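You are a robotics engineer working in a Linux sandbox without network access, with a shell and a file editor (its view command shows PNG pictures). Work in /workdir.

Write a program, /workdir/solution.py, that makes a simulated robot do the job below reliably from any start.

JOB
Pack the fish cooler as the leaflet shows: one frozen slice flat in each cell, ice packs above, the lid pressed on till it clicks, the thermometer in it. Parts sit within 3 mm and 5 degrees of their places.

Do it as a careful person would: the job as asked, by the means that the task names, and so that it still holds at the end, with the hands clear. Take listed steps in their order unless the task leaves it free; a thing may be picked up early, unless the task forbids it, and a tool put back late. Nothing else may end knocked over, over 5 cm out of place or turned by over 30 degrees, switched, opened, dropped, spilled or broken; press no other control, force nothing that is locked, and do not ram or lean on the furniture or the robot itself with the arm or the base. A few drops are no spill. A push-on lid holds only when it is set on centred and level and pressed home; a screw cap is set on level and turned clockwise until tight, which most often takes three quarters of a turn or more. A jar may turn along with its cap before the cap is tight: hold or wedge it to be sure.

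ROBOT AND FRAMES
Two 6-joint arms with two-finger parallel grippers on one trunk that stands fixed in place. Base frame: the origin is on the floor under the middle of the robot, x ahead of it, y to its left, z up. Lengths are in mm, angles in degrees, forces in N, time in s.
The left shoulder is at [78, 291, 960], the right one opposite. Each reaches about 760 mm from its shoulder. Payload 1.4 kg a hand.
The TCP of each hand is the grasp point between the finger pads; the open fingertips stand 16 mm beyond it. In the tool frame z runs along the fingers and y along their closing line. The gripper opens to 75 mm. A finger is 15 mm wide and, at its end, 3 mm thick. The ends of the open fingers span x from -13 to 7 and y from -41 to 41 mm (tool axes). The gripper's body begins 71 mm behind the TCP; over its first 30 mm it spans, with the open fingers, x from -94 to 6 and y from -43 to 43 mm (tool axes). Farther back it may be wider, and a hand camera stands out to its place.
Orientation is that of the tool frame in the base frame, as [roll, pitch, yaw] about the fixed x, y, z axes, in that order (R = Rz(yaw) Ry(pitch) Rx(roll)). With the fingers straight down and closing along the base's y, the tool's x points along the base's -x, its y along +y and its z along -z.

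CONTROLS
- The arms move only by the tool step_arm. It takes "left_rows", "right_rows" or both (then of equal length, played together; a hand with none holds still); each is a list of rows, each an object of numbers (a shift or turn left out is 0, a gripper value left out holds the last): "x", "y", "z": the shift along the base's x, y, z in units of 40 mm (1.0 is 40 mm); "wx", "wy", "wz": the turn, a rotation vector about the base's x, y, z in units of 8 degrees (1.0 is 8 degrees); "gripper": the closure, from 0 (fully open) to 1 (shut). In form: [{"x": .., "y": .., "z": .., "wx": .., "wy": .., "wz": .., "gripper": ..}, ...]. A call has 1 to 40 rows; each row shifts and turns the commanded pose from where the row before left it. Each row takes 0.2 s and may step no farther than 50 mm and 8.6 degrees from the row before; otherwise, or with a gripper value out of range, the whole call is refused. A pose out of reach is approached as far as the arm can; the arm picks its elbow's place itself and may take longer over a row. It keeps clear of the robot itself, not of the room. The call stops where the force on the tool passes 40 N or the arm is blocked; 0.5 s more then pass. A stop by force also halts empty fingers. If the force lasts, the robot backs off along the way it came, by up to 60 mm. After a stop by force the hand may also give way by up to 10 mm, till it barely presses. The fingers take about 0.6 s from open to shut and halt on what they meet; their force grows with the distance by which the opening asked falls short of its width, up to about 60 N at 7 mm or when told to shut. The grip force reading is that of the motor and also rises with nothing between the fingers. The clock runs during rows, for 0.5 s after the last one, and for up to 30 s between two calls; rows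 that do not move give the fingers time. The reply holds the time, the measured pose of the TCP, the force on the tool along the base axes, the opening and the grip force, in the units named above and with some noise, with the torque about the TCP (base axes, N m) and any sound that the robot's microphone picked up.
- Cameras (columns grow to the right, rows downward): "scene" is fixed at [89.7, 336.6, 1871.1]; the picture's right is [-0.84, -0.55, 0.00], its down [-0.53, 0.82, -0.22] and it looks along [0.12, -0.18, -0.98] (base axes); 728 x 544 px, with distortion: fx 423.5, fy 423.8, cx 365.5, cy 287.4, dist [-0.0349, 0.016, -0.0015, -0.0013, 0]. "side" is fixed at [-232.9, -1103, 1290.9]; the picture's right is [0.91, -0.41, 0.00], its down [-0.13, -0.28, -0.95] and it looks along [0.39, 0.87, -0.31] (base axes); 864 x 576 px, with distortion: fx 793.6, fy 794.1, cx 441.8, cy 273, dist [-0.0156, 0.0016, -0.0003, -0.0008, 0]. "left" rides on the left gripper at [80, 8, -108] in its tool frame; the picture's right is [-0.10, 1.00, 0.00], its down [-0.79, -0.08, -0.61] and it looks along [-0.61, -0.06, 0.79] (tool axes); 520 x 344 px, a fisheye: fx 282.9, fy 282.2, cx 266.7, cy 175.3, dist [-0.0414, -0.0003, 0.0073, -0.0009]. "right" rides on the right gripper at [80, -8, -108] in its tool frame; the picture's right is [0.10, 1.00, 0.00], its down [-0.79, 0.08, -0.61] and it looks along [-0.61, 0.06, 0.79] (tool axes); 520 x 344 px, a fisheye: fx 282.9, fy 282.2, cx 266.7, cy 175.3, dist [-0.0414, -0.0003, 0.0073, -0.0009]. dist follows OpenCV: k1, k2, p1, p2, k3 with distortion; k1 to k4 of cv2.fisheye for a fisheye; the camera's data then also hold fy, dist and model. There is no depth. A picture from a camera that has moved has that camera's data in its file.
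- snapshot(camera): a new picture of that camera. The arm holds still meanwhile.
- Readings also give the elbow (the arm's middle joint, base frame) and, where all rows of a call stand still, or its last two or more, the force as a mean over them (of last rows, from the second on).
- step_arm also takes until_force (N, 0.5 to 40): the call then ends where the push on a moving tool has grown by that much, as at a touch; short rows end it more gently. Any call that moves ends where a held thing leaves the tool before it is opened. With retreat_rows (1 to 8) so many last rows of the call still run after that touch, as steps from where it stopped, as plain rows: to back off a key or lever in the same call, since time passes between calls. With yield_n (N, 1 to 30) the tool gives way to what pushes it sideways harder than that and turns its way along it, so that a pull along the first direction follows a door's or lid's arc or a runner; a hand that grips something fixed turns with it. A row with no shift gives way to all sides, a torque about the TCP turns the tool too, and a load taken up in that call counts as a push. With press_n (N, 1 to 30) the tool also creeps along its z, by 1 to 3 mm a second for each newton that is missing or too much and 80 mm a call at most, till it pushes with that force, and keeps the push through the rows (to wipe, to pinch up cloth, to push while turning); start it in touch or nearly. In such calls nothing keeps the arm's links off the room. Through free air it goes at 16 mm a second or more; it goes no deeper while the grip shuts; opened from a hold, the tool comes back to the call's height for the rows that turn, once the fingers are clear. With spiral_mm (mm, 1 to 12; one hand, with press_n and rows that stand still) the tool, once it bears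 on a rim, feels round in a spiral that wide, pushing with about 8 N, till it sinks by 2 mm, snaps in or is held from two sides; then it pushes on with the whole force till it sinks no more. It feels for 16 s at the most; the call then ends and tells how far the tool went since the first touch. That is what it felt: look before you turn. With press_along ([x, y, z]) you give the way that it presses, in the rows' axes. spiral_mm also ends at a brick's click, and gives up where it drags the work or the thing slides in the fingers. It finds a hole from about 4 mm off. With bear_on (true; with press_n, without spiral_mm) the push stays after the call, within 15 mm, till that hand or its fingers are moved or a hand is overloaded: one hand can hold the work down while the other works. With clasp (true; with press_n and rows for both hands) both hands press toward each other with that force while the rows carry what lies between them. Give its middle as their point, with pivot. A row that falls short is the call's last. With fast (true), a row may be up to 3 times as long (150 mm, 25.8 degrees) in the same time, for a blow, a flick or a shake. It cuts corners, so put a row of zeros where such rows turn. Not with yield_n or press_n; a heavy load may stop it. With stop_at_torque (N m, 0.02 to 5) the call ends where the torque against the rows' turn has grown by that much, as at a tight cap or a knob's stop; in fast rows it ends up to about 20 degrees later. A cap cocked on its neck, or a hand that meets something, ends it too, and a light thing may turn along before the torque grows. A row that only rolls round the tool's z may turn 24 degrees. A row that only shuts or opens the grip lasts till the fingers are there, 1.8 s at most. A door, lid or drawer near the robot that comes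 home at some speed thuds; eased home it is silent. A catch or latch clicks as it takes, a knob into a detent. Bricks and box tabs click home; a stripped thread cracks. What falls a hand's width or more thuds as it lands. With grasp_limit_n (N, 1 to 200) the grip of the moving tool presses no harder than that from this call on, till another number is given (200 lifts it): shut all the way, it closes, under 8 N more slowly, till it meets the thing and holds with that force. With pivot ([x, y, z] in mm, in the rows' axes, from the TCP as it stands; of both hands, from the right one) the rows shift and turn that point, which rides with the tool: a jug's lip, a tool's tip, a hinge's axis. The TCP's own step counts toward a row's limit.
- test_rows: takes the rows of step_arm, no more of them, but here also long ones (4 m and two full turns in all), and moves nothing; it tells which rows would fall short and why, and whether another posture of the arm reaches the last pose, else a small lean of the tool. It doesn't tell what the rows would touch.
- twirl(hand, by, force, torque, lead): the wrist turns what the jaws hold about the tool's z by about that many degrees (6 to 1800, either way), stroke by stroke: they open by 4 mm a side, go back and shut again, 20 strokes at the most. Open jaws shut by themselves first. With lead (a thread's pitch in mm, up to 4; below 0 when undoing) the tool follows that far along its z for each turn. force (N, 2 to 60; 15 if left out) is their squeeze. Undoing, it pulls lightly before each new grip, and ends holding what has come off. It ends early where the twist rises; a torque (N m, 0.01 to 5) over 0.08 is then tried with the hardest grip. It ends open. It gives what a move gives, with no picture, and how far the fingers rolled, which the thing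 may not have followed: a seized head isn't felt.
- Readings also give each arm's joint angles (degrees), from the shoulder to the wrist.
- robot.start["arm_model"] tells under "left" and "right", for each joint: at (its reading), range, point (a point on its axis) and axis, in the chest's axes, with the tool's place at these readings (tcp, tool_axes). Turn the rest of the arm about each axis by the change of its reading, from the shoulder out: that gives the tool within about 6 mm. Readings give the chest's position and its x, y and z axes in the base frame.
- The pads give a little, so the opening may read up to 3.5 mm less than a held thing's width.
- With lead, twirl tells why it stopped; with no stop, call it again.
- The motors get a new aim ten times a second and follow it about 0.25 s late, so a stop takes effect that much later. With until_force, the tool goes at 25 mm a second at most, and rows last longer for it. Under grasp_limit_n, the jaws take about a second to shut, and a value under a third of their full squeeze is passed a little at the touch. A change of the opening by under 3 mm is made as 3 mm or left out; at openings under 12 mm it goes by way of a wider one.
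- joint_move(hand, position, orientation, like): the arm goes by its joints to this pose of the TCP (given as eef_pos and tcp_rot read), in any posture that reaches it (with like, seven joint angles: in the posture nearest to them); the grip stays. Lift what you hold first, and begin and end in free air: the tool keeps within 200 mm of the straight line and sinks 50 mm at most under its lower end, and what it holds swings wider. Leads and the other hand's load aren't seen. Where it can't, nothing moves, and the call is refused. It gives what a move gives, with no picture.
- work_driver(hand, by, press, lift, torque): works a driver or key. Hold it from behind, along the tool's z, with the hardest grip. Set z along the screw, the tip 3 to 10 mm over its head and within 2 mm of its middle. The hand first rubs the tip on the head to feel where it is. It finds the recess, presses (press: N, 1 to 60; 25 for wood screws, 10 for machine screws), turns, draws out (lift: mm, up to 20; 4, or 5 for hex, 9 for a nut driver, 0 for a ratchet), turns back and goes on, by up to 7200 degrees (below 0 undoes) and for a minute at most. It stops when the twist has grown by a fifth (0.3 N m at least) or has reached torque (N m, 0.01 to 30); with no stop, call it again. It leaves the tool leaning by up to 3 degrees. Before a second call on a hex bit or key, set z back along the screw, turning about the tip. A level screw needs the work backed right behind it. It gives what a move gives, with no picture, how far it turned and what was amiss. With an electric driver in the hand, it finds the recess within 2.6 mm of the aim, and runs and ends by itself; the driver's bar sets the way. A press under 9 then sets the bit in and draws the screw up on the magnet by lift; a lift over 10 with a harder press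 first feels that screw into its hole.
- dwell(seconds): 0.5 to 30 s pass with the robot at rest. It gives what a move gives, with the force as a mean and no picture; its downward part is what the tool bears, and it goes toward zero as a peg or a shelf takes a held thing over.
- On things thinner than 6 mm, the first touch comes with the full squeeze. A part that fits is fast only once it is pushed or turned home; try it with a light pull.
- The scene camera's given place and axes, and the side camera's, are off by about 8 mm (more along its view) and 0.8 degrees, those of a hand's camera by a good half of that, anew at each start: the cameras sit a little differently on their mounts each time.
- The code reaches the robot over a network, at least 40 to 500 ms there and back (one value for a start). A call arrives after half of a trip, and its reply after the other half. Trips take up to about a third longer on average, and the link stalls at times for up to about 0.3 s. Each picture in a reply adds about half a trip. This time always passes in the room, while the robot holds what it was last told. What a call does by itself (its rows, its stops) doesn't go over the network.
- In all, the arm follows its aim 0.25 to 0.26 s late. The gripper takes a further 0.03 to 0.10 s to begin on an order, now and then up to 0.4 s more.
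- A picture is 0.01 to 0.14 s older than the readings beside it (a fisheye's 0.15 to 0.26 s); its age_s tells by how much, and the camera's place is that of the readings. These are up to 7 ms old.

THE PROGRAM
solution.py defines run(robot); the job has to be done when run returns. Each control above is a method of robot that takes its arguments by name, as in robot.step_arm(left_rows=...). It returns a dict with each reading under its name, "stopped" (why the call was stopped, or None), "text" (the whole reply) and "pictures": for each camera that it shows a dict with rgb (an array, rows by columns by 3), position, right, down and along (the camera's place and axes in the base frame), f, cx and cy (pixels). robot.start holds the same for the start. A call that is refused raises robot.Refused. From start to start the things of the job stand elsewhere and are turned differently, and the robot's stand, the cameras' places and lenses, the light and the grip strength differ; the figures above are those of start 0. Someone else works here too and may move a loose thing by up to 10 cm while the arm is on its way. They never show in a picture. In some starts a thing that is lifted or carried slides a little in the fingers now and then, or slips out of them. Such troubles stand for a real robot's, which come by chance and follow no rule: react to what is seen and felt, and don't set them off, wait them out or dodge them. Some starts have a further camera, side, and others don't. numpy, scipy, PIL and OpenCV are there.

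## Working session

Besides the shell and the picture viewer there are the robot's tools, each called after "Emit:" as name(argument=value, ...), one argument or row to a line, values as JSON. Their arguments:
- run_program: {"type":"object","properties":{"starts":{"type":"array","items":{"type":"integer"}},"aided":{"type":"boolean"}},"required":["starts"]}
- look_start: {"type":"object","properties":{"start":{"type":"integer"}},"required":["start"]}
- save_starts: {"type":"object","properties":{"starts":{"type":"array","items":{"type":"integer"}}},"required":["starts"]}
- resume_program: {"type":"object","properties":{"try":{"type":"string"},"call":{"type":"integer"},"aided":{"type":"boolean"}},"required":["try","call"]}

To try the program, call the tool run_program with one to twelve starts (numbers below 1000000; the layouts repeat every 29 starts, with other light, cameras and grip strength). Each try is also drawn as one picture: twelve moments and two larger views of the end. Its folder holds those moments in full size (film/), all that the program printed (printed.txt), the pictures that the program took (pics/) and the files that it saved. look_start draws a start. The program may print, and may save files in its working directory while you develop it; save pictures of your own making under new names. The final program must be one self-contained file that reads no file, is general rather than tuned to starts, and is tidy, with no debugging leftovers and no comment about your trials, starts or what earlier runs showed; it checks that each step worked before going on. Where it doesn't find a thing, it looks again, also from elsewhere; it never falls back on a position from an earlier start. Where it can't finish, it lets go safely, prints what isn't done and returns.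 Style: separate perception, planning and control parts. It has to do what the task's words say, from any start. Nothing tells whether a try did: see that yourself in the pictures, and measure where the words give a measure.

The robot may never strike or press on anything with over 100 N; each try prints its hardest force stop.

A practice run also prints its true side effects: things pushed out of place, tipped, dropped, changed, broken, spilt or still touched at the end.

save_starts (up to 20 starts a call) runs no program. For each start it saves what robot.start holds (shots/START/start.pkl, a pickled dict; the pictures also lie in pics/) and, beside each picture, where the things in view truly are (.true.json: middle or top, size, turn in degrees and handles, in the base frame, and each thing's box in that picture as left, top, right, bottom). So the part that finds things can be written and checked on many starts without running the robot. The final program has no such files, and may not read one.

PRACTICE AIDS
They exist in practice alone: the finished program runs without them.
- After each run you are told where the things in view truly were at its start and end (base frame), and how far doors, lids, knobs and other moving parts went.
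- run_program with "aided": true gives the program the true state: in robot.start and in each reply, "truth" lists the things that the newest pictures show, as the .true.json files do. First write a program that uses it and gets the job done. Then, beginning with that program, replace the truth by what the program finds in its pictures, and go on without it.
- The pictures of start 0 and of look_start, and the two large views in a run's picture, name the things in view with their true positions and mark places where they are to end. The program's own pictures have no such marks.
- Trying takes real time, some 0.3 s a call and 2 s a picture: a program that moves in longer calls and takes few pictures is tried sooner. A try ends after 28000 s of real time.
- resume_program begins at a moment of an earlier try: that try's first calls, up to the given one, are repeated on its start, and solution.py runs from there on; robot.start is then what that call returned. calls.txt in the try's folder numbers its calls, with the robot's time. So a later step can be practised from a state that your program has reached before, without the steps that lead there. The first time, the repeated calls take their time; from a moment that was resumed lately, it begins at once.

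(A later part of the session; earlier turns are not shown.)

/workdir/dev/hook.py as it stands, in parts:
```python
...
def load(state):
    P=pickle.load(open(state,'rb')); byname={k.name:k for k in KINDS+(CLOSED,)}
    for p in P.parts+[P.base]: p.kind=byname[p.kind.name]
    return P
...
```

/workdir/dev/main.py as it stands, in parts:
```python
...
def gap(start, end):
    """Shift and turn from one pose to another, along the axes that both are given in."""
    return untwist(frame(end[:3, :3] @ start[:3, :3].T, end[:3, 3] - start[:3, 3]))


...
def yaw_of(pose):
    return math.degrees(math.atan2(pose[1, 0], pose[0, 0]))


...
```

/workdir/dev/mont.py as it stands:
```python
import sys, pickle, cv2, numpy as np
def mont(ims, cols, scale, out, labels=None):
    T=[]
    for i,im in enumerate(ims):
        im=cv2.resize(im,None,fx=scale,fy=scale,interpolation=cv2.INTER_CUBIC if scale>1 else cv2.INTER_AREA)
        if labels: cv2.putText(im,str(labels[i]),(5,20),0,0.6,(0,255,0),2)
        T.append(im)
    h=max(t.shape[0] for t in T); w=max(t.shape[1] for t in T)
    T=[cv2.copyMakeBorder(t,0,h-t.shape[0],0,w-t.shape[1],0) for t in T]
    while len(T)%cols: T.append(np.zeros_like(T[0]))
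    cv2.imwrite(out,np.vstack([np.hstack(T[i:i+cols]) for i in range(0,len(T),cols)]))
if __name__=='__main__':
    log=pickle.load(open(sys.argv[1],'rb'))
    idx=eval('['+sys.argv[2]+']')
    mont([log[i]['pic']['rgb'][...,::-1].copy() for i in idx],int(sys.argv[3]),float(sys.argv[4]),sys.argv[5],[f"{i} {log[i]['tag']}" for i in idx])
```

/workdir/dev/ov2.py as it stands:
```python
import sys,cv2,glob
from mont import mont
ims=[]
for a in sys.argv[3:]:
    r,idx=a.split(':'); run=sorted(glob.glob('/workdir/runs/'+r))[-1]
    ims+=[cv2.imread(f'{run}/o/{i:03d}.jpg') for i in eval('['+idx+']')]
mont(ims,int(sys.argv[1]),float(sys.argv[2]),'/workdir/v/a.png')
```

```bash
cd /workdir/dev && cat > y1.py <<'EOF'
import sys,pickle
from main import *
np.set_printoptions(precision=1,suppress=True,linewidth=220)
run,a,b=sys.argv[1],int(sys.argv[2]),int(sys.argv[3])
M=pickle.load(open(f'/workdir/runs/{run}/mot.pkl','rb'))
for m in M:
    if a<=m['call']<=b:
        g=gap(m['read'],m['cmd'])
        print(m['call'],m['who'][:8].ljust(8),m['n'],'true',m['true'][:3,3],'yaw %.1f'%yaw_of(m['true']),'lead',g,'F',m['F'],m['w'])
EOF
python3 y1.py 018_start24 256 376 | cut -c1-170
```

```text
256 grip     1 true [454.5 155.1 904.7] yaw -95.7 lead [-0.3 -1.3  1.3 -0.  -0.3  0. ] F [-4.3, 1.0, -1.4] 26.0
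257 _follow  31 true [460.2 235.6 835.2] yaw 84.0 lead [ 0.2  0.4 -3.6 -0.1  0.4  0. ] F [-2.8, 0.9, 0.5] 26.0
259 settle   2 true [461.5 237.6 825.2] yaw 84.3 lead [ 2.2 -0.4 -1.5 -0.2 -0.1  0.1] F [-1.4, 0.1, -0.1] 26.0
260 settle   2 true [465.8 236.2 826.9] yaw 84.3 lead [ 0.2  0.5 -2.5 -0.1  0.   0.2] F [1.1, -0.3, -0.7] 26.0
261 settle   2 true [465.6 236.7 826.6] yaw 84.3 lead [-1.   0.7 -3.  -0.1 -0.   0.4] F [0.8, 0.0, 0.5] 26.0
262 lower    2 true [463.3 237.1 821.3] yaw 84.6 lead [ 0.   0.6 -3.6 -0.1  0.2  0.2] F [2.1, -0.6, 0.2] 26.0
263 lower    2 true [464.6 237.1 816.5] yaw 84.6 lead [-0.9  0.6 -4.8  0.   0.4  0.1] F [-0.8, -0.6, 0.1] 26.0
264 lower    2 true [463.2 237.5 810.2] yaw 84.6 lead [ 0.1  0.3 -4.5 -0.   0.1 -0. ] F [0.6, -0.4, 1.5] 26.0
265 lower    2 true [463.4 237.1 802.3] yaw 84.5 lead [ 0.4  0.3 -2.5  0.   0.1 -0. ] F [-0.4, 0.3, 0.3] 26.0
266 lower    2 true [464.8 236.9 798.7] yaw 84.5 lead [-0.7  0.5 -4.9  0.1  0.4 -0.1] F [1.2, -0.8, -0.2] 26.0
267 lower    2 true [463.9 237.1 792. ] yaw 84.5 lead [-0.3  0.4 -4.1  0.1  0.5 -0.1] F [0.8, 0.1, 0.4] 26.0
268 lower    2 true [462.5 237.5 784.9] yaw 84.5 lead [ 1.3 -0.1 -3.1 -0.  -0.2 -0.1] F [-3.5, 0.9, 0.6] 26.0
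269 lower    2 true [463.3 237.8 784.2] yaw 84.5 lead [ 1.7 -0.7 -7.7 -0.1 -0.2 -0.1] F [0.3, -0.5, 2.6] 25.9
270 lower    2 true [463.3 237.5 783.9] yaw 84.5 lead [  2.2  -0.9 -11.9  -0.1  -0.3  -0.2] F [-0.7, -0.2, 4.6] 25.9
271 lower    2 true [463.5 237.6 783.7] yaw 84.5 lead [  2.6  -1.3 -15.9  -0.3  -0.5  -0.2] F [-3.3, 0.9, 6.3] 25.9
272 drag     2 true [464.4 238.1 783.5] yaw 84.6 lead [  3.7  -1.5 -15.7  -0.4  -0.7  -0.1] F [-4.3, 0.1, 7.3] 25.8
273 drag     2 true [464.9 238.  783.6] yaw 84.6 lead [  4.5  -1.4 -15.9  -0.5  -0.8  -0. ] F [-2.8, 1.1, 6.3] 25.9
274 drag     2 true [466.9 237.8 783.7] yaw 84.6 lead [  3.3  -1.2 -15.9  -0.6  -0.7   0.1] F [-2.5, 0.0, 5.8] 25.9
275 drag     2 true [467.4 238.1 783.9] yaw 84.6 lead [  2.1  -1.3 -16.1  -0.6  -0.5   0.2] F [-1.8, -1.0, 5.3] 25.9
276 drag     2 true [467.5 238.  783.8] yaw 84.6 lead [  0.9  -1.2 -16.   -0.7  -0.3   0.3] F [0.7, 0.4, 6.7] 25.9
277 drag     2 true [467.5 238.  783.9] yaw 84.8 lead [ -0.3  -1.1 -16.1  -0.7   0.    0.2] F [1.5, -0.1, 5.8] 26.0
278 drag     2 true [467.5 237.7 783.8] yaw 84.8 lead [ -1.5  -0.8 -16.   -0.6   0.2   0.1] F [1.4, -0.6, 6.9] 26.0
279 drag     2 true [467.3 236.8 783.7] yaw 84.7 lead [ -2.5   0.4 -15.8  -0.6   0.5   0.2] F [0.9, 0.3, 7.3] 26.0
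280 drag     2 true [467.3 238.1 783.8] yaw 84.8 lead [ -3.6   0.1 -15.9  -0.6   0.6   0.1] F [1.0, -1.1, 6.7] 26.0
281 drag     2 true [467.2 238.2 783.8] yaw 84.9 lead [ -4.5  -0.  -15.9  -0.5   0.9  -0. ] F [1.3, -1.0, 6.5] 26.0
282 slide    4 true [460.7 240.3 790.5] yaw 84.8 lead [ 2.  -2.1  2.5 -0.9 -0.4  0.1] F [0.0, -0.3, -0.2] 26.0
283 _follow  5 true [458.6 241.9 832.8] yaw 84.8 lead [ 1.7 -1.4  2.  -0.2 -0.4 -0. ] F [-0.2, -0.1, -1.5] 26.0
284 grip     1 true [459.5 240.4 834.8] yaw 84.7 lead [ 0.7  0.1  0.  -0.1 -0.1  0.1] F [1.5, -0.3, 0.6] 74.8
285 _follow  31 true [459.8 162.4 869.8] yaw -95.3 lead [-1.  -1.4 -2.2  0.2  0.1 -0. ] F [2.4, 0.5, 0.1] 74.8
287 _follow  3 true [454.7 154.1 905.1] yaw -95.9 lead [-0.3 -1.4  1.4  0.2 -0.2  0.1] F [-1.9, 1.4, -1.5] 74.8
289 grip     1 true [455.7 154.3 908. ] yaw -95.7 lead [-1.3 -1.6 -1.5 -0.  -0.1 -0. ] F [-0.5, 0.1, 0.0] 25.6
290 _follow  31 true [468.1 238.  835.2] yaw 84.4 lead [-2.2 -1.7 -3.9 -0.2  0.1 -0.1] F [0.1, 0.4, 0.6] 25.6
292 settle   2 true [468.5 237.9 827. ] yaw 84.4 lead [-2.  -1.6 -3.3 -0.2  0.1  0.1] F [-0.4, -1.4, 0.7] 25.6
293 lower    2 true [468.8 237.7 821.9] yaw 84.4 lead [-2.4 -1.3 -4.1 -0.3  0.1  0.3] F [-0.5, -0.2, 0.1] 25.6
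294 lower    2 true [468.  238.3 815.3] yaw 84.7 lead [-1.8 -1.6 -3.5 -0.3 -0.   0.2] F [-0.4, -0.2, 0.3] 25.6
295 lower    2 true [468.2 237.8 807.3] yaw 84.6 lead [-1.5 -1.4 -1.4 -0.2  0.   0.3] F [3.8, -1.8, 0.2] 25.6
296 lower    2 true [469.5 238.  803.7] yaw 84.7 lead [-2.6 -1.5 -3.8 -0.1  0.3  0.3] F [0.2, -0.6, 1.0] 25.6
297 lower    2 true [468.8 238.  796.2] yaw 84.7 lead [-2.4 -1.5 -2.3 -0.   0.3  0.3] F [0.5, 0.4, 0.0] 25.6
298 lower    2 true [468.8 238.3 791.1] yaw 84.7 lead [-2.5 -1.8 -3.1  0.1  0.5  0.3] F [1.8, -0.6, 0.7] 25.6
299 lower    2 true [467.9 238.2 784.2] yaw 84.8 lead [-1.6 -1.9 -2.2 -0.   0.1  0.2] F [-0.8, 0.9, 0.8] 25.6
300 lower    2 true [468.2 238.1 784. ] yaw 84.8 lead [-1.3 -2.  -6.3 -0.  -0.1  0.1] F [-1.1, 0.3, 2.9] 25.6
301 lower    2 true [468.4 238.3 783.8] yaw 84.8 lead [ -1.1  -2.3 -10.2  -0.1  -0.3   0. ] F [-2.7, 0.7, 3.5] 25.6
302 lower    2 true [468.2 238.6 783.4] yaw 84.9 lead [ -0.7  -2.8 -13.6  -0.2  -0.2  -0.2] F [-3.1, 1.0, 6.9] 25.6
303 drag     2 true [467.9 237.6 783.8] yaw 84.8 lead [ -3.1  -2.2 -14.   -0.4   0.1  -0.1] F [1.4, -0.2, 7.0] 25.6
304 drag     2 true [467.8 237.8 784. ] yaw 84.8 lead [ -5.4  -2.  -14.1  -0.2   0.6   0. ] F [0.8, -0.9, 6.8] 25.8
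305 drag     2 true [467.4 237.6 784.1] yaw 84.8 lead [ -7.5  -1.6 -14.2  -0.2   1.2   0.1] F [1.3, -0.7, 6.6] 25.8
306 drag     2 true [467.3 237.6 784.1] yaw 84.7 lead [ -9.6  -1.2 -14.2  -0.2   1.6   0.3] F [1.3, -0.2, 6.0] 25.6
307 drag     2 true [467.3 238.3 784. ] yaw 84.8 lead [-11.6  -1.5 -14.   -0.1   1.9   0.3] F [0.5, -0.6, 5.4] 25.6
308 drag     2 true [466.9 237.8 784.1] yaw 85.0 lead [-13.3  -1.1 -14.1  -0.2   2.7   0.2] F [1.4, -0.8, 7.0] 25.6
309 drag     2 true [466.7 238.  784.4] yaw 85.0 lead [-14.9  -1.1 -14.3  -0.1   2.8   0.1] F [0.4, -1.4, 5.3] 25.6
310 drag     2 true [466.5 237.6 784.5] yaw 84.9 lead [-16.2  -0.6 -14.4  -0.1   3.1   0.2] F [2.4, -1.0, 5.9] 25.6
311 drag     2 true [466.2 238.1 784.5] yaw 85.0 lead [-17.5  -0.7 -14.4   0.    3.3   0.1] F [1.6, -1.3, 6.7] 25.6
312 drag     2 true [466.  237.6 784.4] yaw 84.9 lead [-18.5  -0.2 -14.3   0.    3.5   0.1] F [2.1, -1.1, 6.3] 25.6
313 slide    4 true [451.1 241.4 792.2] yaw 84.9 lead [-3.5 -4.   0.9 -0.7  0.2  0.1] F [2.3, -0.7, -1.8] 25.6
314 _follow  5 true [450.5 242.6 833.1] yaw 84.8 lead [-0.  -2.2  3.  -0.3 -0.5  0.1] F [-0.5, 0.0, -1.2] 25.6
315 grip     1 true [450.9 243.3 834.5] yaw 84.9 lead [-0.4 -2.9  1.6 -0.2 -0.6 -0. ] F [-4.1, 1.5, 0.3] 75.0
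316 _follow  31 true [460.2 163.6 870.1] yaw -95.4 lead [-2.3 -3.6 -2.3  0.4  0.   0.1] F [1.4, 0.3, 0.2] 75.0
318 _follow  3 true [455.9 154.5 904.4] yaw -95.6 lead [-2.3 -3.1  1.9  0.3 -0.4 -0.1] F [2.4, -1.0, 0.0] 75.0
320 grip     1 true [455.  154.9 906.8] yaw -95.5 lead [-1.4 -3.5 -0.5 -0.  -0.3 -0.2] F [-1.3, 0.8, -1.0] 26.0
321 _follow  31 true [462.6 239.6 835.6] yaw 80.8 lead [-3.1 -3.8 -4.3 -0.1  0.4 -0. ] F [0.4, -0.8, 0.6] 26.0
323 settle   2 true [461.7 239.2 825.8] yaw 80.9 lead [-1.5 -4.1 -2.6 -0.3 -0.2  0.2] F [-7.2, 1.7, 0.3] 26.0
324 settle   2 true [463.9 238.1 826. ] yaw 81.1 lead [-2.2 -3.3 -2.4 -0.2 -0.1  0.2] F [0.6, -0.2, 0.3] 26.0
325 lower    2 true [464.  238.5 822.2] yaw 81.2 lead [-3.  -3.1 -4.6 -0.1  0.3  0.1] F [4.4, -1.0, 0.0] 26.0
326 lower    2 true [462.9 239.6 815.6] yaw 81.3 lead [-2.5 -3.9 -3.9 -0.1  0.4 -0.1] F [0.0, -0.7, 0.5] 26.0
327 lower    2 true [461.1 239.8 809.1] yaw 81.1 lead [-0.5 -4.6 -3.4 -0.2 -0.   0. ] F [-1.0, 0.5, 0.4] 26.0
328 lower    2 true [462.9 239.7 802.4] yaw 81.2 lead [-0.8 -5.2 -2.7 -0.3 -0.3 -0.1] F [-1.1, -0.9, 1.7] 26.0
329 lower    2 true [465.5 237.3 797.1] yaw 81.1 lead [-3.1 -3.5 -3.3  0.   0.2 -0. ] F [0.8, 0.4, 0.9] 26.0
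330 lower    2 true [463.3 238.5 790.7] yaw 81.1 lead [-2.5 -3.6 -2.9  0.   0.4 -0. ] F [0.5, 0.1, 0.6] 26.0
331 lower    2 true [461.7 239.3 784.3] yaw 81.2 lead [-0.8 -4.2 -2.5 -0.1 -0.1 -0.1] F [-0.4, 0.2, 1.6] 26.0
332 lower    2 true [462.4 239.  784.1] yaw 81.2 lead [-0.3 -4.2 -6.8 -0.2 -0.4 -0.1] F [-2.5, 0.7, 3.3] 25.9
333 lower    2 true [462.7 239.3 783.7] yaw 81.3 lead [  0.1  -4.6 -10.7  -0.3  -0.4  -0.3] F [-0.5, -0.6, 6.2] 25.9
334 lower    2 true [462.7 238.9 783.5] yaw 81.3 lead [  0.5  -4.6 -14.4  -0.4  -0.4  -0.4] F [-2.0, 0.0, 6.5] 25.9
335 drag     2 true [465.2 238.6 783.6] yaw 83.9 lead [  0.5  -5.6 -14.5  -0.6  -0.1  -0.2] F [-2.0, 0.4, 5.7] 26.0
336 drag     2 true [465.5 238.1 783.5] yaw 84.4 lead [  0.6  -6.3 -14.4  -0.7  -0.2   0. ] F [-3.1, 1.0, 6.4] 26.0
337 drag     2 true [465.8 237.7 783.8] yaw 84.9 lead [  0.5  -6.7 -14.7  -0.8  -0.2  -0.1] F [-2.0, -0.2, 5.1] 26.0
338 slide    4 true [466.2 237.5 789.2] yaw 84.9 lead [ 0.1 -6.5  3.5 -0.9 -0.4 -0.1] F [0.1, -1.3, 0.1] 26.0
339 _follow  5 true [465.1 239.3 830.2] yaw 85.0 lead [-0.7 -4.4  2.9 -0.2 -0.5 -0.1] F [-0.7, -0.2, 0.3] 26.0
340 grip     1 true [465.3 239.3 832.1] yaw 84.9 lead [-0.9 -4.4  1.  -0.1 -0.4  0. ] F [0.1, 0.0, -0.1] 75.0
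341 _follow  31 true [459.3 162.  871.8] yaw -95.4 lead [-2.4 -3.9 -4.1  0.3  0.2  0.1] F [0.4, -0.2, 0.7] 75.0
343 _follow  3 true [453.8 154.7 902.3] yaw -95.8 lead [-0.8 -4.4  3.5  0.2 -0.3  0.1] F [-0.6, 0.0, -1.0] 75.0
345 grip     1 true [454.6 154.1 906.4] yaw -95.6 lead [-1.6 -3.8 -0.6  0.1 -0.  -0.1] F [1.7, -0.2, 0.2] 26.0
346 _follow  31 true [464.4 238.1 836. ] yaw 84.1 lead [-1.3 -3.7 -4.5 -0.1  0.3  0.1] F [-0.8, -0.2, -0.5] 26.0
348 settle   2 true [465.6 238.9 826. ] yaw 84.4 lead [ 0.3 -4.  -2.9 -0.2  0.1  0.1] F [-0.2, -0.5, 0.9] 26.0
349 settle   2 true [468.1 238.3 825.1] yaw 84.4 lead [-0.5 -3.5 -1.9 -0.3  0.1  0.2] F [-1.5, 0.0, 0.2] 26.0
350 lower    2 true [469.6 238.1 821.5] yaw 84.4 lead [-2.7 -2.8 -4.2 -0.3  0.5  0.3] F [-3.3, -0.3, 0.4] 26.0
351 lower    2 true [467.4 238.6 815.4] yaw 84.4 lead [-2.1 -2.8 -4.1 -0.3  0.6  0.4] F [-4.2, 0.6, 0.6] 26.0
352 lower    2 true [467.  239.2 807.8] yaw 84.7 lead [-1.6 -3.1 -2.5 -0.3  0.1  0.2] F [-1.0, -0.1, -0.6] 26.0
353 lower    2 true [467.3 238.8 801.2] yaw 84.6 lead [-1.7 -3.  -1.8 -0.1  0.2  0.2] F [0.1, 0.1, 0.6] 26.0
354 lower    2 true [467.8 239.3 796.2] yaw 84.6 lead [-2.  -3.5 -2.8 -0.2  0.1  0.1] F [-0.3, -0.6, 1.4] 26.0
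355 lower    2 true [468.5 238.7 790.8] yaw 84.6 lead [-2.9 -3.3 -3.3 -0.1  0.1  0.1] F [-0.6, 0.2, 0.0] 26.0
356 lower    2 true [468.  238.4 785. ] yaw 84.5 lead [-3.  -2.9 -3.5 -0.1  0.1  0.1] F [-0.4, -0.1, 0.5] 26.0
357 lower    2 true [468.3 238.3 784. ] yaw 84.5 lead [-3.6 -2.5 -7.7 -0.   0.2  0.1] F [0.4, -0.4, 3.6] 26.0
358 lower    2 true [468.3 238.9 783.7] yaw 84.6 lead [ -4.1  -2.8 -11.5  -0.1   0.3   0.1] F [1.6, -1.0, 5.9] 26.0
359 lower    2 true [468.3 239.  783.5] yaw 84.6 lead [ -4.6  -2.9 -15.2  -0.3   0.6  -0. ] F [1.3, -1.0, 7.0] 26.0
360 drag     2 true [468.3 238.6 783.4] yaw 84.6 lead [ -6.1  -3.7 -15.1  -0.5   0.7   0.1] F [2.0, -1.7, 7.9] 26.0
361 drag     2 true [468.  238.  783.9] yaw 84.5 lead [ -7.4  -3.9 -15.5  -0.4   1.2   0.3] F [0.7, -0.6, 6.2] 26.0
362 drag     2 true [467.8 237.8 784. ] yaw 84.8 lead [ -8.6  -4.1 -15.6  -0.5   1.6   0.2] F [1.4, -0.8, 6.7] 26.0
363 drag     2 true [467.6 237.5 784. ] yaw 84.8 lead [ -9.6  -4.  -15.6  -0.6   1.8   0.1] F [0.8, 0.6, 6.3] 26.0
364 drag     2 true [467.2 237.1 783.6] yaw 84.7 lead [-10.3  -3.6 -15.2  -0.5   2.    0.2] F [1.8, -0.1, 8.7] 26.0
365 drag     2 true [467.4 237.6 783.8] yaw 84.8 lead [-11.2  -3.7 -15.4  -0.5   2.    0.1] F [1.6, -0.9, 8.3] 26.0
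366 drag     2 true [467.2 237.5 783.9] yaw 84.8 lead [-11.9  -3.7 -15.4  -0.4   2.4   0.1] F [1.5, -0.7, 6.3] 26.0
367 drag     2 true [467.2 237.5 783.9] yaw 84.8 lead [-12.7  -3.7 -15.4  -0.5   2.4   0. ] F [2.4, -0.8, 5.8] 26.0
368 drag     2 true [467.3 237.5 784.1] yaw 84.7 lead [-13.5  -3.6 -15.6  -0.4   2.6   0.1] F [2.0, -0.2, 5.8] 26.0
369 drag     2 true [467.2 237.4 784. ] yaw 84.7 lead [-14.2  -3.5 -15.5  -0.4   2.8   0.1] F [1.2, -0.1, 6.6] 25.9
370 slide    4 true [454.4 240.2 790.5] yaw 84.6 lead [-1.3 -6.3  2.1 -0.5 -0.1  0.2] F [1.3, -0.9, -0.9] 26.0
371 _follow  5 true [453.  241.  830.8] yaw 84.7 lead [ 0.  -4.4  3.6 -0.3 -0.5 -0.1] F [-2.0, 0.3, -1.1] 26.0
372 grip     1 true [454.2 240.4 833.4] yaw 84.6 lead [-1.2 -3.8  1.  -0.2 -0.2  0. ] F [0.8, 0.0, 0.1] 75.0
373 _follow  31 true [460.1 162.6 870.1] yaw -95.4 lead [-2.6 -5.  -2.2  0.2  0.1  0.1] F [-5.9, 2.5, -0.6] 75.0
375 _follow  3 true [454.5 153.6 902.3] yaw -95.6 lead [-1.8 -4.8  3.9  0.1 -0.4 -0.1] F [-0.3, 0.7, -1.6] 75.0
```

```bash
cd /workdir/dev && awk -F'[[/]' '$2>=317 && $2<=351' ../runs/018_start1/log.txt | cut -c1-170; python3 y1.py 018_start1 330 350 | cut -c1-170; echo; awk -F'[[/]' '$2>=530 && $2<=562' ../runs/018_start16/log.txt | cut -c1-170; python3 y1.py 018_start16 540 561 | cut -c1-170
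```

```text
[317/464s] PIC 53 left examine
[317/464s]    refit base m163/163/182 s1.1 (403.4 283.3 740.2 y171.2 l0.2) d[ 2.3 -3.2  0.7 -0.1 -0.1  0. ]
[317/464s]    refit slice m34/34/48 s0.2 (472.3 233.7 752.4 y-99.6 l0.1) d[-0.5  0.2  0.  -0.   0.   0.2]
[317/464s]   SEAT slice [-76.7  37.6] [ 0.9 -1.   0.  -0.   0.  -0.8] truth [ 0.2 -0.7  0.  -1. ]
[317/464s] MOVE slice left tilt 10 cost 1.2 (337.9 76.7 744.0 y-13.0 l0.0) -> (0.0 -37.6 12.0 y90.0 l0.0) seat 2
[318/466s]    grip 66 -> 66.2 0.0
[320/471s] PIC 54 left take_hold
[320/471s]    refit slice m48/48/48 s0.6 (338.4 75.2 744.6 y-12.7 l0.0) d[ 0.8 -1.4  0.6  0.  -0.   0.2]
[322/474s]    settle 1 [-0.2 -0.8  1.2 -0.2 -0.  -0.1] lag 0.9 
[323/474s] PIC 55 left take_hold
[323/474s]    refit slice m47/48/48 s0.6 (339.1 75.9 745.2 y-12.5 l0.0) d[ 0.6  0.9  0.6 -0.   0.   0.3]
[324/475s]    settle 1 [ 0.1  0.3 -1.3 -0.2  0.1  0.1] lag 1.8 
[327/478s]    lower 3 [ 0.3 -0.3  0.3 -0.  -0.1  0.2] lag 1.6 [-0.8, 0.1, -0.3]
[327/478s]    settle 0 [ 0.3 -0.3  0.3 -0.  -0.1  0.2] lag 1.6 
[328/480s]    grip 0 -> 49.0 16.5
[331/488s] PIC 56 left place
[331/488s]    load m32/35/48 s0.3 [-0.3  0.1  0.1 -0.   0.5 -0. ]
[331/488s]    refit base m125/125/182 s1.0 (406.3 281.6 740.6 y171.4 l0.1) d[-3.2  1.2  0.4 -0.1  0.   0.2]
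[333/490s]    lower 1 [ 0.3 -0.2  1.  -0.1  0.1  0.2] lag 1.0 [0.3, 1.4, -0.3]
[333/490s]    settle 0 [ 0.3 -0.2  1.  -0.1  0.1  0.2] lag 1.0 
[334/490s] PIC 57 left place
[334/490s]    load m33/35/48 s0.2 [-0.2  0.   0.2 -0.   0.   0.1]
[334/490s]    refit base m143/143/182 s1.0 (407.1 279.6 740.6 y171.2 l0.2) d[-1.   1.8 -0.1  0.1  0.  -0.2]
[338/495s]    settle 4 [-0.5  0.2  0.5  0.1  0.   0. ] lag -1.0 
[345/502s]    lower 7 [ 0.   0.2 -0.3  0.1  0.2  0.1] lag 1.5 [0.8, -0.7, 0.3]
[345/502s]    settle 0 [ 0.   0.2 -1.3  0.1  0.2  0.1] lag 1.5 
[346/503s]    lower 1 [0.3 0.1 0.7 0.1 0.1 0.1] lag 1.1 [0.0, -0.7, 0.4]
[347/504s]    grip 54 -> 53.3 0.1
[348/506s] STATE 348 slice
[349/506s]    grip 75 -> 74.9 0.1
[351/508s] PIC 58 left examine
[351/508s]    refit base m153/153/182 s0.3 (406.0 280.0 740.4 y171.2 l0.2) d[ 1.1 -0.2 -0.2 -0.   0.   0. ]
[351/508s]    refit slice m35/35/48 s2.3 (409.2 311.9 752.4 y-99.4 l0.2) d[ 5.6 -1.7  0.1  0.   0.  -0.5]
[351/508s]   SEAT slice [  0.  -37.6] [ 5.6 -1.7  0.1  0.   0.  -0.5] truth [ 5.5 -1.5  0.  -1. ]
330 _follow  24 true [411.8 338.4 883.3] yaw 81.2 lead [-4.   1.1 -0.6 -0.2 -0.1  0.2] F [-0.9, 0.2, -1.0] 49.0
332 _follow  3 true [413.2 323.4 843.6] yaw 81.2 lead [-5.  -1.4 -2.3 -0.3  0.3  0.3] F [0.7, -0.2, 0.0] 49.0
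333 lower    2 true [411.9 320.8 834.3] yaw 81.2 lead [-4.4 -0.8 -1.6 -0.3  0.3  0.5] F [0.3, 1.4, -0.3] 49.0
335 settle   2 true [411.1 318.4 832.3] yaw 81.2 lead [-2.7 -0.3 -0.8 -0.2 -0.1  0.4] F [-1.7, 0.0, -0.2] 49.0
336 settle   2 true [413.7 318.5 832.4] yaw 81.2 lead [-3.7 -0.3 -0.4 -0.2 -0.   0.2] F [-2.0, 0.6, 0.0] 49.0
337 settle   2 true [413.7 318.6 832.5] yaw 81.2 lead [-4.3 -0.4  0.  -0.   0.   0.1] F [-0.1, 1.0, 0.0] 49.0
338 settle   2 true [413.5 318.3 832.5] yaw 81.0 lead [-4.7 -0.2  0.4  0.1  0.1  0.1] F [1.6, 0.0, -0.6] 49.0
339 lower    2 true [413.  318.4 827.3] yaw 81.0 lead [-5.3 -0.2 -2.4  0.2  0.3  0.1] F [-0.9, 0.2, 0.1] 49.0
340 lower    2 true [411.6 318.6 818.6] yaw 81.0 lead [-4.4 -0.3 -1.7  0.3  0.2  0.1] F [-0.7, 0.5, 1.5] 49.0
341 lower    2 true [412.4 317.3 810.5] yaw 81.1 lead [-4.7  0.9 -1.7  0.   0.2 -0. ] F [-0.1, 0.1, 0.4] 49.0
342 lower    2 true [412.3 318.7 802.4] yaw 81.0 lead [-4.4  0.4 -1.6 -0.1  0.1  0. ] F [-1.5, -0.5, 0.1] 49.0
343 lower    2 true [413.1 318.2 794.5] yaw 80.9 lead [-5.   0.7 -1.7 -0.2  0.1  0.1] F [-1.1, -0.2, 0.0] 49.0
344 lower    2 true [412.8 318.1 786.3] yaw 80.9 lead [-4.8  0.9 -1.5 -0.3  0.1  0.2] F [-0.4, -0.6, -0.9] 49.0
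345 lower    2 true [412.9 318.3 783.8] yaw 80.9 lead [-4.8  1.1 -2.1 -0.1  0.3  0.3] F [0.8, -0.7, 0.3] 49.0
346 lower    2 true [412.7 318.4 779.8] yaw 80.9 lead [-4.5  1.1 -1.8 -0.   0.4  0.3] F [0.0, -0.7, 0.4] 49.0
347 grip     1 true [412.3 318.2 778.4] yaw 81.0 lead [-4.1  1.3 -0.5 -0.1 -0.   0.3] F [-1.1, -0.2, -0.7] 53.3
348 _follow  6 true [411.5 317.9 829.1] yaw 81.0 lead [-3.2  0.9  3.7 -0.  -0.2  0.3] F [-0.1, -0.1, -0.8] 53.3
349 grip     1 true [411.9 317.9 829.9] yaw 81.0 lead [-3.7  0.9  2.9 -0.1 -0.   0.2] F [1.4, 0.6, -0.7] 74.9
350 _follow  5 true [413.2 316.8 883.1] yaw 81.0 lead [-4.6  0.5 -1.   0.  -0.1  0.4] F [0.2, 0.5, -0.2] 74.9

[532/753s]    lower 3 [-0.6  0.7 -0.2 -0.1  0.2 -0. ] lag 1.9 [0.2, -0.6, -0.1]
[533/754s]    settle 1 [ 0.   0.3  0.9 -0.1  0.1 -0. ] lag 1.0 
[534/756s]    grip 0 -> 49.0 16.4
[537/763s] PIC 84 left place
[537/763s]    load m8/38/48 s0.7 [-0.5  0.2  1.9 -0.   0.6  0.1]
[537/763s]    refit base m138/138/182 s0.6 (461.6 336.2 740.4 y7.0 l0.2) d[-0.7 -0.7  0.4  0.1  0.2 -0.3]
[540/767s]    lower 2 [-0.2  0.8  1.4  0.3  0.2  0.4] lag 1.5 [0.8, 0.3, 0.5]
[540/767s]    settle 0 [-0.2  0.8  1.4  0.3  0.2  0.4] lag 1.5 
[541/767s] PIC 85 left place
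[541/767s]    load m0/36/48 s0.4 [-0.   0.1  0.  -0.   0.1  0. ]
[541/767s]    refit base m68/68/182 s0.9 (461.8 336.8 741.5 y7.0 l0.0) d[ 0.3  0.6  1.  -0.   0.2 -0. ]
[544/770s]    settle 3 [ 0.5  0.4  0.7  0.  -0.1 -0.1] lag -0.5 
[551/777s]    lower 7 [ 2.4 -0.1  2.2  0.1 -0.6  0.3] lag 0.8 [1.3, 0.3, -0.3]
[555/780s]    settle 4 [-0.1 -0.1  1.3  0.   0.2 -0. ] lag -4.0 
[557/783s]    lower 2 [-0.3 -0.3 -0.1 -0.1  0.2 -0. ] lag 0.1 [2.6, -0.2, 0.4]
[558/784s]    grip 54 -> 53.1 0.0
[559/786s] STATE 559 slice
[560/787s]    grip 75 -> 75.1 0.1
[562/789s] PIC 86 left examine
[562/789s]    refit base m168/168/182 s0.9 (462.4 336.8 740.5 y7.1 l0.2) d[ 0.6 -0.1 -1.   0.   0.2  0.1]
[562/789s]    refit slice m46/48/48 s1.7 (534.1 379.4 752.2 y96.7 l0.2) d[-4.1  0.3 -0.1  0.  -0.  -0.4]
[562/789s]   SEAT slice [76.7 37.6] [-4.1  0.3 -0.1  0.  -0.  -0.4] truth [-4.7  0.1  0.  -1. ]
540 lower    2 true [533.1 381.2 831.8] yaw -83.4 lead [-0.1 -0.1  1.4 -0.1  0.1  0.1] F [0.8, 0.3, 0.5] 49.0
542 settle   2 true [532.1 381.8 831.4] yaw -83.3 lead [ 0.9  0.5  2.   0.1 -0.1  0.2] F [-1.6, -1.0, 0.2] 49.0
543 settle   2 true [532.1 381.8 831.1] yaw -83.4 lead [ 1.9  1.3  2.8  0.2 -0.2  0.4] F [-2.9, 0.2, 0.2] 49.0
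544 settle   2 true [532.7 382.3 831.3] yaw -83.1 lead [ 2.2  1.5  3.3  0.2 -0.3  0.3] F [0.1, -0.3, -0.9] 49.0
545 lower    2 true [535.1 382.6 827.3] yaw -83.0 lead [-0.3  1.4 -0.7  0.1  0.1  0.2] F [-0.4, 0.4, -0.3] 49.0
546 lower    2 true [531.7 381.9 817.5] yaw -83.0 lead [1.5 2.  1.1 0.1 0.2 0.2] F [0.6, 0.7, 0.1] 49.0
547 lower    2 true [532.3 382.2 808.4] yaw -83.1 lead [ 1.8  2.3  2.2  0.2 -0.4  0.1] F [-2.2, -0.4, -0.5] 49.0
548 lower    2 true [533.8 383.1 800.6] yaw -83.0 lead [ 0.8  1.7  2.   0.2 -0.1 -0. ] F [7.4, -0.1, -0.9] 49.0
549 lower    2 true [533.5 383.  794.9] yaw -83.0 lead [ 0.5  1.5 -0.2  0.1  0.1 -0.1] F [1.0, 0.1, 0.3] 49.0
550 lower    2 true [533.3 382.9 786.6] yaw -83.0 lead [ 0.5  1.4  0.1  0.   0.2 -0.2] F [0.3, 0.5, 0.1] 49.0
551 lower    2 true [530.8 382.8 780.3] yaw -83.5 lead [ 2.9  1.3  2.1  0.1 -0.4  0.1] F [1.3, 0.3, -0.3] 49.0
552 settle   2 true [532.9 382.1 779.9] yaw -83.4 lead [ 2.8  1.9  3.5  0.2 -0.6  0.3] F [-1.2, -0.6, 0.8] 49.0
553 settle   2 true [533.9 382.7 779.6] yaw -83.1 lead [ 2.1  1.7  5.1  0.2 -0.4  0.2] F [1.1, 0.2, 0.2] 49.0
554 settle   2 true [532.4 382.3 780.6] yaw -83.2 lead [ 2.9  2.1  5.8  0.2 -0.8  0.3] F [-1.0, -1.0, -0.5] 49.0
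555 settle   2 true [533.3 382.7 780.2] yaw -83.1 lead [ 2.7  2.   6.9  0.2 -0.5  0.2] F [0.1, 0.2, -0.6] 49.0
556 lower    2 true [535.2 383.2 782.4] yaw -83.1 lead [ 0.7  1.4  3.2  0.1 -0.2  0.3] F [0.2, -0.5, -0.6] 49.0
557 lower    2 true [533.4 382.9 779.6] yaw -83.1 lead [ 1.   1.3  2.8  0.1 -0.1  0.2] F [2.6, -0.2, 0.4] 49.0
558 grip     1 true [532.9 382.5 779.9] yaw -83.2 lead [ 1.5  1.7  2.5  0.2 -0.3  0.3] F [0.0, -0.5, 0.0] 53.1
559 _follow  7 true [530.6 381.5 829.4] yaw -83.3 lead [ 3.4  1.   8.4  0.1 -0.6  0.3] F [0.0, -0.3, -0.8] 53.1
560 grip     1 true [530.8 381.6 829.4] yaw -83.3 lead [ 3.2  0.9  8.4  0.1 -0.5  0.3] F [-0.3, -0.3, -0.6] 75.1
561 _follow  6 true [542.8 323.4 879. ] yaw -83.2 lead [-0.9  2.4 -2.5  0.4  0.5  0.5] F [0.5, 0.7, 1.1] 75.1
```

```bash
cd /workdir/dev && python3 ov2.py 3 0.8 018_start1:55,57,58 018_start16:83,85,86
```

```text
(no output)
```

View /workdir/v/a.png

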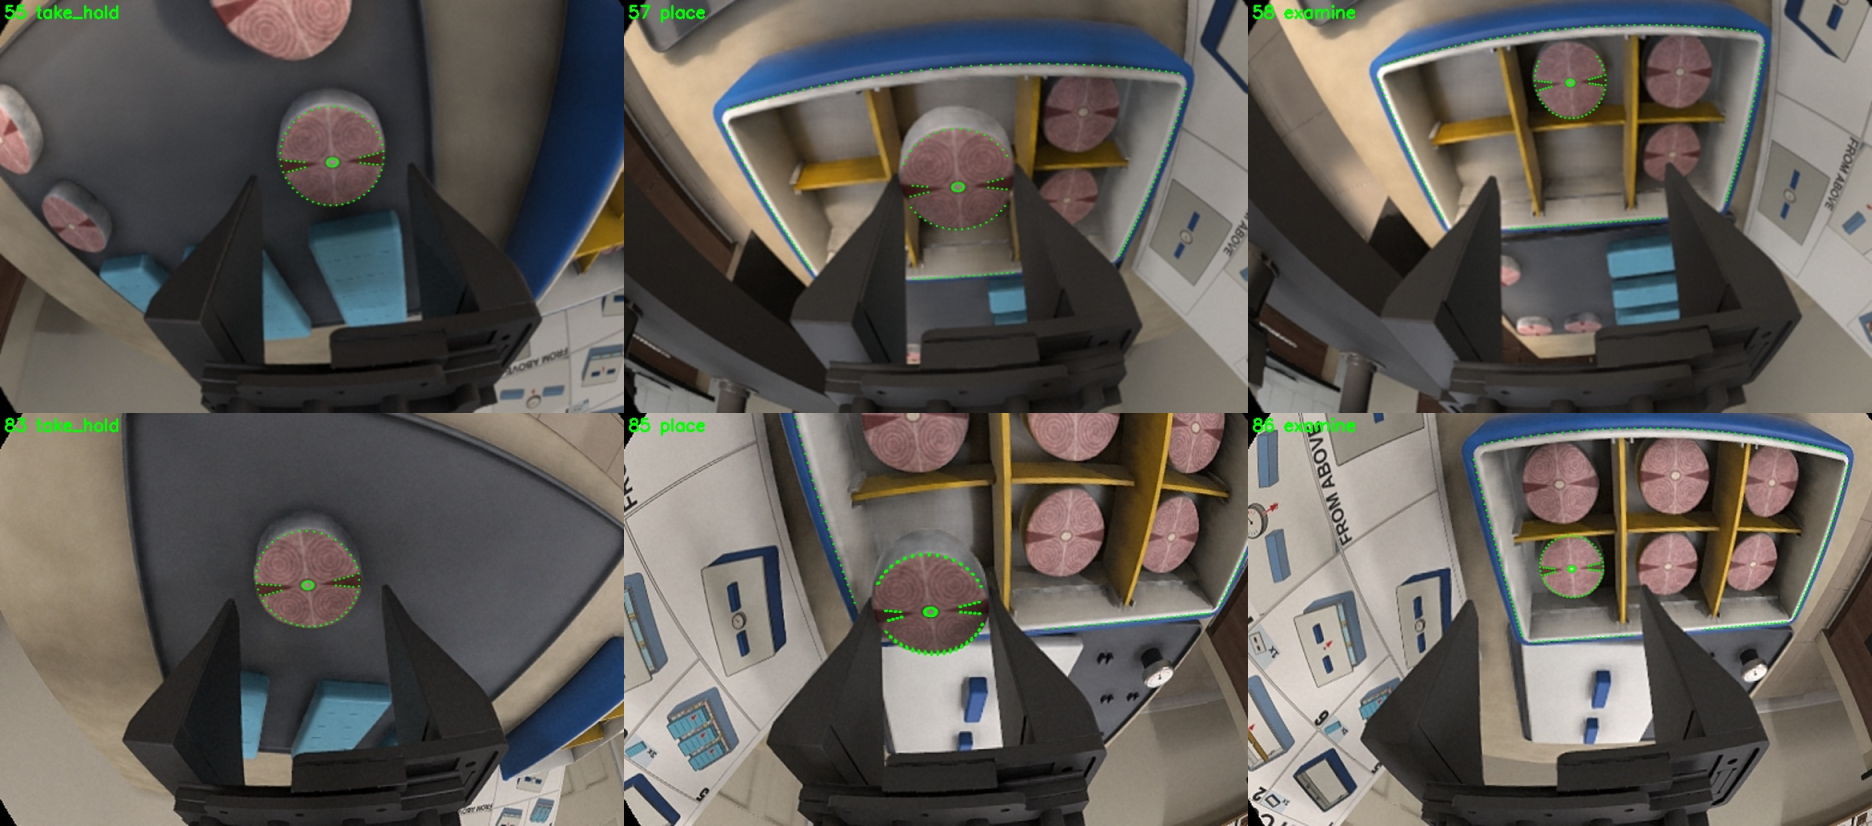

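```bash
cd /workdir/dev && cat w5.py; python3 w5.py sli 018_start0 018_start1 018_start16 018_start24 | cut -c1-200
```

```text
# held part + base at place stations vs truth
import re,os
from w4 import *
import main
last={}
f0=main.fit
def fit(*a,**k):
    r=f0(*a,**k); last['r']=r; return r
main.fit=fit
def pics(run,tags):
    for l in open(glob.glob(f'../runs/{run}*')[0]+'/log.txt'):
        m=re.search(r'PIC (\d+) (left|right) (\w+)',l)
        if m and m[3] in tags: yield int(m[1])
if __name__=='__main__':
  E={}
  for run in sys.argv[2:]:
    for i in pics(run,('place',)):
        d,m,tool,v=rawview(run,i)
        if not d['load']: continue
        k=K[d['load'][0]]
        if k.name[:3] not in sys.argv[1]: continue
        g=tool@d['load'][1]; h=(inverse(d['base'])@g)[2,3]
        if h<58: continue
        hp=held_pose(v,k,tool,g); r1=fit_part(v,k,hp if hp is not None else g,(.1,)*3+(.01,)*3,2)[1]
        ch='none' if hp is None else untwist(inverse(g)@hp)
        hp=inverse(tool)@(g if hp is None else hp); v.cover(apply(inverse(m.mount())@hp,k.corners(1)))
        B=Part(BASE,d['base']); ok=sharpen(v,B); r=last['r']
        e=inverse(B.pose)@tool@hp; tb=truth_of(d['truth'],BASE); tp=truth_of(d['truth'],k)
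        if not tb or not tp: continue
        tb=aligned(tb[0],B.pose); t=min((inverse(tb)@t for t in tp),key=lambda t:norm(t[:3,3]-e[:3,3]))
        err=e[:3,3]-t[:3,3]
        if h<80: E.setdefault(k.name,[]).append(err)
        print(run[-7:],i,k.name[:3],'h%3.0f'%h,'tilt%3.0f'%(180-lean_of(tool)),'err',err,'load %d/%d sc%d'%(r1.matched[0],r1.in_view[0],r1.score[0]),ch,'base',ok,'%d/%d'%(r.matched[0],r.in_view[0]),gap(d['base'],B.pose)[:3])
  for k,e in E.items(): print(k,len(e),'rms',np.sqrt(np.mean(np.square(e),0)).round(2))
_start0 39 sli h113 tilt 10 err [ 0.1 -0.7 -1.2] load 30/33 sc65 [ 0.2 -0.2 -0.1 -0.   0.7 -0.2] base True 144/144 [ 0.7 -0.7  0.5]
_start0 40 sli h 69 tilt  9 err [-0.5 -1.  -0.4] load 30/32 sc64 [ 0.2 -0.1  0.1 -0.1  0.  -0.2] base True 91/91 [0.6 0.  0.5]
_start0 44 sli h119 tilt 14 err [-0.5 -2.3 -1.4] load 29/32 sc63 [-0.2  0.1  0.2 -0.  -0.5  0. ] base True 140/140 [0.1 1.2 0.3]
_start0 45 sli h 68 tilt 14 err [-0.9 -1.6 -1.4] load 32/32 sc66 [-0.2  0.1  0.3  0.  -0.2 -0. ] base True 147/147 [ 0.6  0.2 -0. ]
_start0 52 sli h146 tilt  0 err [-0.2 -2.4 -2. ] load 31/36 sc61 [-0.5  0.2 -0.2  0.1  0.  -0.5] base True 155/155 [-2.   0.2 -1. ]
_start0 53 sli h 68 tilt  1 err [-0.6 -1.8 -2.4] load 32/36 sc63 [-0.3  0.1  0.5  0.  -0.3 -0.1] base True 132/132 [2.3 0.4 0.8]
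_start0 61 sli h122 tilt  2 err [ 0.6 -0.9 -1.8] load 29/33 sc59 [ 0.3  0.2  2.3  0.  -0.2 -0. ] base True 138/138 [ 1.  -1.8  0.9]
_start0 62 sli h 68 tilt  1 err [ 0.2 -0.8 -0.6] load 31/33 sc62 [-0.4  0.1  0.6  0.  -0.3  0.2] base True 109/109 [0.6 0.1 1. ]
_start0 72 sli h157 tilt  9 err [-1.2 -1.3 -1.7] load 33/34 sc67 [-0.2  0.1  0.8 -0.1  1.   0.2] base True 152/152 [0.2 0.7 0.1]
_start0 73 sli h 69 tilt  9 err [-1.  -1.5 -3.1] load 31/34 sc65 [-0.   0.   0.1 -0.1  0.2  0.1] base True 68/68 [-0.3 -2.6  0.6]
_start0 86 sli h163 tilt  9 err [-1.2 -3.4 -1.2] load 32/34 sc65 [-0.3 -0.2  0.6 -0.1  1.6  1.1] base True 158/158 [-1.3  0.7 -2.2]
_start0 87 sli h 69 tilt  8 err [-0.7 -1.6 -1.9] load 28/34 sc62 [ 0.2 -0.1  0.4  0.   0.5  0.1] base True 79/79 [ 1.  -2.2  0.8]
_start1 44 sli h122 tilt  4 err [-1.1 -2.7 -3.1] load 25/34 sc59 [-0.3 -0.1 -0.2  0.  -1.2 -0.1] base True 140/140 [1.  2.4 0.1]
_start1 45 sli h 68 tilt  3 err [-0.7 -2.1 -3.3] load 29/34 sc62 [-0.3 -0.   0.5  0.  -0.4  0. ] base True 118/118 [1.4 0.4 0.5]
_start1 52 sli h121 tilt  4 err [0.6 0.3 0.2] load 31/34 sc64 [-0.1  0.   0.7 -0.  -0.1 -0.2] base True 144/144 [-0.5 -0.1 -0.7]
_start1 53 sli h 68 tilt  4 err [ 0.1  0.1 -0.7] load 20/34 sc54 [-0.   0.1  0.5  0.  -0.8  0.1] base True 133/133 [1.2 0.3 0.4]
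_start1 60 sli h122 tilt  4 err [-0.7 -3.  -3.9] load 19/34 sc52 [ 0.4 -0.   1.3  0.  -0.9  0.1] base True 126/126 [-0.4  1.   0.4]
_start1 61 sli h 67 tilt  3 err [-0.2 -3.2 -3.4] load 24/34 sc57 [-0.1 -0.   0.3  0.  -0.6 -0. ] base True 132/132 [ 0.6 -0.2 -0. ]
_start1 68 sli h118 tilt 20 err [ 0.1 -0.5 -0.3] load 31/34 sc66 [ 0.1  0.1  0.5  0.  -0.5  0.1] base True 125/125 [0.3 1.  0. ]
_start1 69 sli h 69 tilt 20 err [0.1 1.7 1.2] load 33/33 sc68 [ 0.2  0.2  0.6 -0.1  0.5  2.1] base True 93/95 [ 0.7 -1.4  0. ]
_start1 73 sli h121 tilt 20 err [ 0.1 -1.5 -1. ] load 30/33 sc65 [ 0.1  0.   0.6 -0.1 -0.8  0.4] base True 146/146 [-0.3 -0.1 -0.2]
_start1 74 sli h 67 tilt 19 err [ 0.4 -1.1 -1.5] load 30/33 sc65 [-0.1  0.   0.  -0.   0.   0. ] base True 73/76 [ 0.2 -1.   0.5]
_start1 84 sli h122 tilt 10 err [ 2.3  1.9 -2.3] load 22/33 sc55 [-0.5  0.2  1.9 -0.   0.6  0.1] base True 138/138 [-0.6 -0.7  0.4]
_start1 85 sli h 67 tilt  9 err [ 1.2  2.6 -2.9] load 21/33 sc55 [-0.   0.1  0.  -0.   0.1  0. ] base True 68/68 [0.2 0.6 1. ]
start16 44 sli h122 tilt  4 err [-1.1 -2.7 -3.1] load 25/34 sc59 [-0.3 -0.1 -0.2  0.  -1.2 -0.1] base True 140/140 [1.  2.4 0.1]
start16 45 sli h 68 tilt  3 err [-0.7 -2.1 -3.3] load 29/34 sc62 [-0.3 -0.   0.5  0.  -0.4  0. ] base True 118/118 [1.4 0.4 0.5]
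start16 52 sli h121 tilt  4 err [0.6 0.3 0.2] load 31/34 sc64 [-0.1  0.   0.7 -0.  -0.1 -0.2] base True 144/144 [-0.5 -0.1 -0.7]
start16 53 sli h 68 tilt  4 err [ 0.1  0.1 -0.7] load 20/34 sc54 [-0.   0.1  0.5  0.  -0.8  0.1] base True 133/133 [1.2 0.3 0.4]
start16 60 sli h122 tilt  4 err [-0.7 -3.  -3.9] load 19/34 sc52 [ 0.4 -0.   1.3  0.  -0.9  0.1] base True 126/126 [-0.4  1.   0.4]
start16 61 sli h 67 tilt  3 err [-0.2 -3.2 -3.4] load 24/34 sc57 [-0.1 -0.   0.3  0.  -0.6 -0. ] base True 132/132 [ 0.6 -0.2 -0. ]
start16 68 sli h118 tilt 20 err [ 0.1 -0.5 -0.3] load 31/34 sc66 [ 0.1  0.1  0.5  0.  -0.5  0.1] base True 125/125 [0.3 1.  0. ]
start16 69 sli h 69 tilt 20 err [0.1 1.7 1.2] load 33/33 sc68 [ 0.2  0.2  0.6 -0.1  0.5  2.1] base True 93/95 [ 0.7 -1.4  0. ]
start16 73 sli h121 tilt 20 err [ 0.1 -1.5 -1. ] load 30/33 sc65 [ 0.1  0.   0.6 -0.1 -0.8  0.4] base True 146/146 [-0.3 -0.1 -0.2]
start16 74 sli h 67 tilt 19 err [ 0.4 -1.1 -1.5] load 30/33 sc65 [-0.1  0.   0.  -0.   0.   0. ] base True 73/76 [ 0.2 -1.   0.5]
start16 84 sli h122 tilt 10 err [ 2.3  1.9 -2.3] load 22/33 sc55 [-0.5  0.2  1.9 -0.   0.6  0.1] base True 138/138 [-0.6 -0.7  0.4]
start16 85 sli h 67 tilt  9 err [ 1.2  2.6 -2.9] load 21/33 sc55 [-0.   0.1  0.  -0.   0.1  0. ] base True 68/68 [0.2 0.6 1. ]
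start24 46 sli h119 tilt 10 err [0.1 0.  0.2] load 31/35 sc64 [-0.1 -0.   0.2 -0.  -0.4  0.2] base True 117/117 [0.4 2.2 0.7]
start24 47 sli h 68 tilt 10 err [0.6 0.8 0.5] load 26/35 sc60 [-0.2  0.   0.2  0.   0.1  0.1] base True 84/84 [-0.2  0.2 -0.1]
start24 64 sli h113 tilt 10 err [ 1.2  1.3 -1.8] load 28/35 sc63 [-0.8 -0.1 -1.5  0.  -0.7 -0.1] base True 140/140 [ 2.9  0.7 -0.2]
start24 65 sli h 68 tilt  9 err [-0.   0.4 -1.2] load 29/34 sc62 [-0.4 -0.1  0.6  0.  -0.4 -0. ] base True 84/84 [-0.3 -2.   0.2]
start24 69 sli h119 tilt 15 err [ 1.1  0.6 -0.2] load 28/33 sc62 [-0.1  0.   0.3 -0.  -0.8  0.5] base True 134/134 [ 1.2 -0.   0.2]
start24 70 sli h 69 tilt 14 err [ 0.8  1.3 -0.2] load 30/33 sc64 [-0.2 -0.   0.2 -0.   0.  -0. ] base True 117/117 [-0.1 -2.3  0. ]
start24 77 sli h129 tilt 28 err [-0.9  2.8 -1.2] load 26/33 sc61 [ 0.2 -0.1 -0.6 -0.   1.5  0.6] base True 142/142 [-0.9 -0.1  0.5]
start24 78 sli h 69 tilt 27 err [-1.4  1.2 -1.2] load 30/32 sc65 [ 0.3  0.   0.2  0.   0.1 -0. ] base True 68/68 [ 0.3 -1.5  0.7]
start24 85 sli h150 tilt 28 err [-0.9  7.3  5.6] load 31/33 sc66 [-0.1  0.2  0.5  0.1 -0.3  0.3] base True 112/163 [0.4 2.7 0.7]
start24 86 sli h 69 tilt 28 err [-1.6  4.1  2.7] load 33/33 sc68 [-0.1  0.1  0.1  0.1  0.1  0.3] base True 120/140 [-0.8 -2.4  1.8]
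start24 96 sli h123 tilt 14 err [ 2.1  1.3 -2.9] load 32/34 sc66 [-1.   0.1  2.5 -0.   0.6  0.5] base True 120/120 [ 2.9 -0.1 -3.1]
start24 97 sli h 68 tilt 14 err [-0.7  1.1 -1.4] load 32/34 sc67 [-0.3  0.1 -0.1  0.   0.5  0.1] base True 123/130 [-0.7 -3.4 -0.8]
slice 24 rms [0.7 1.9 2.1]
```

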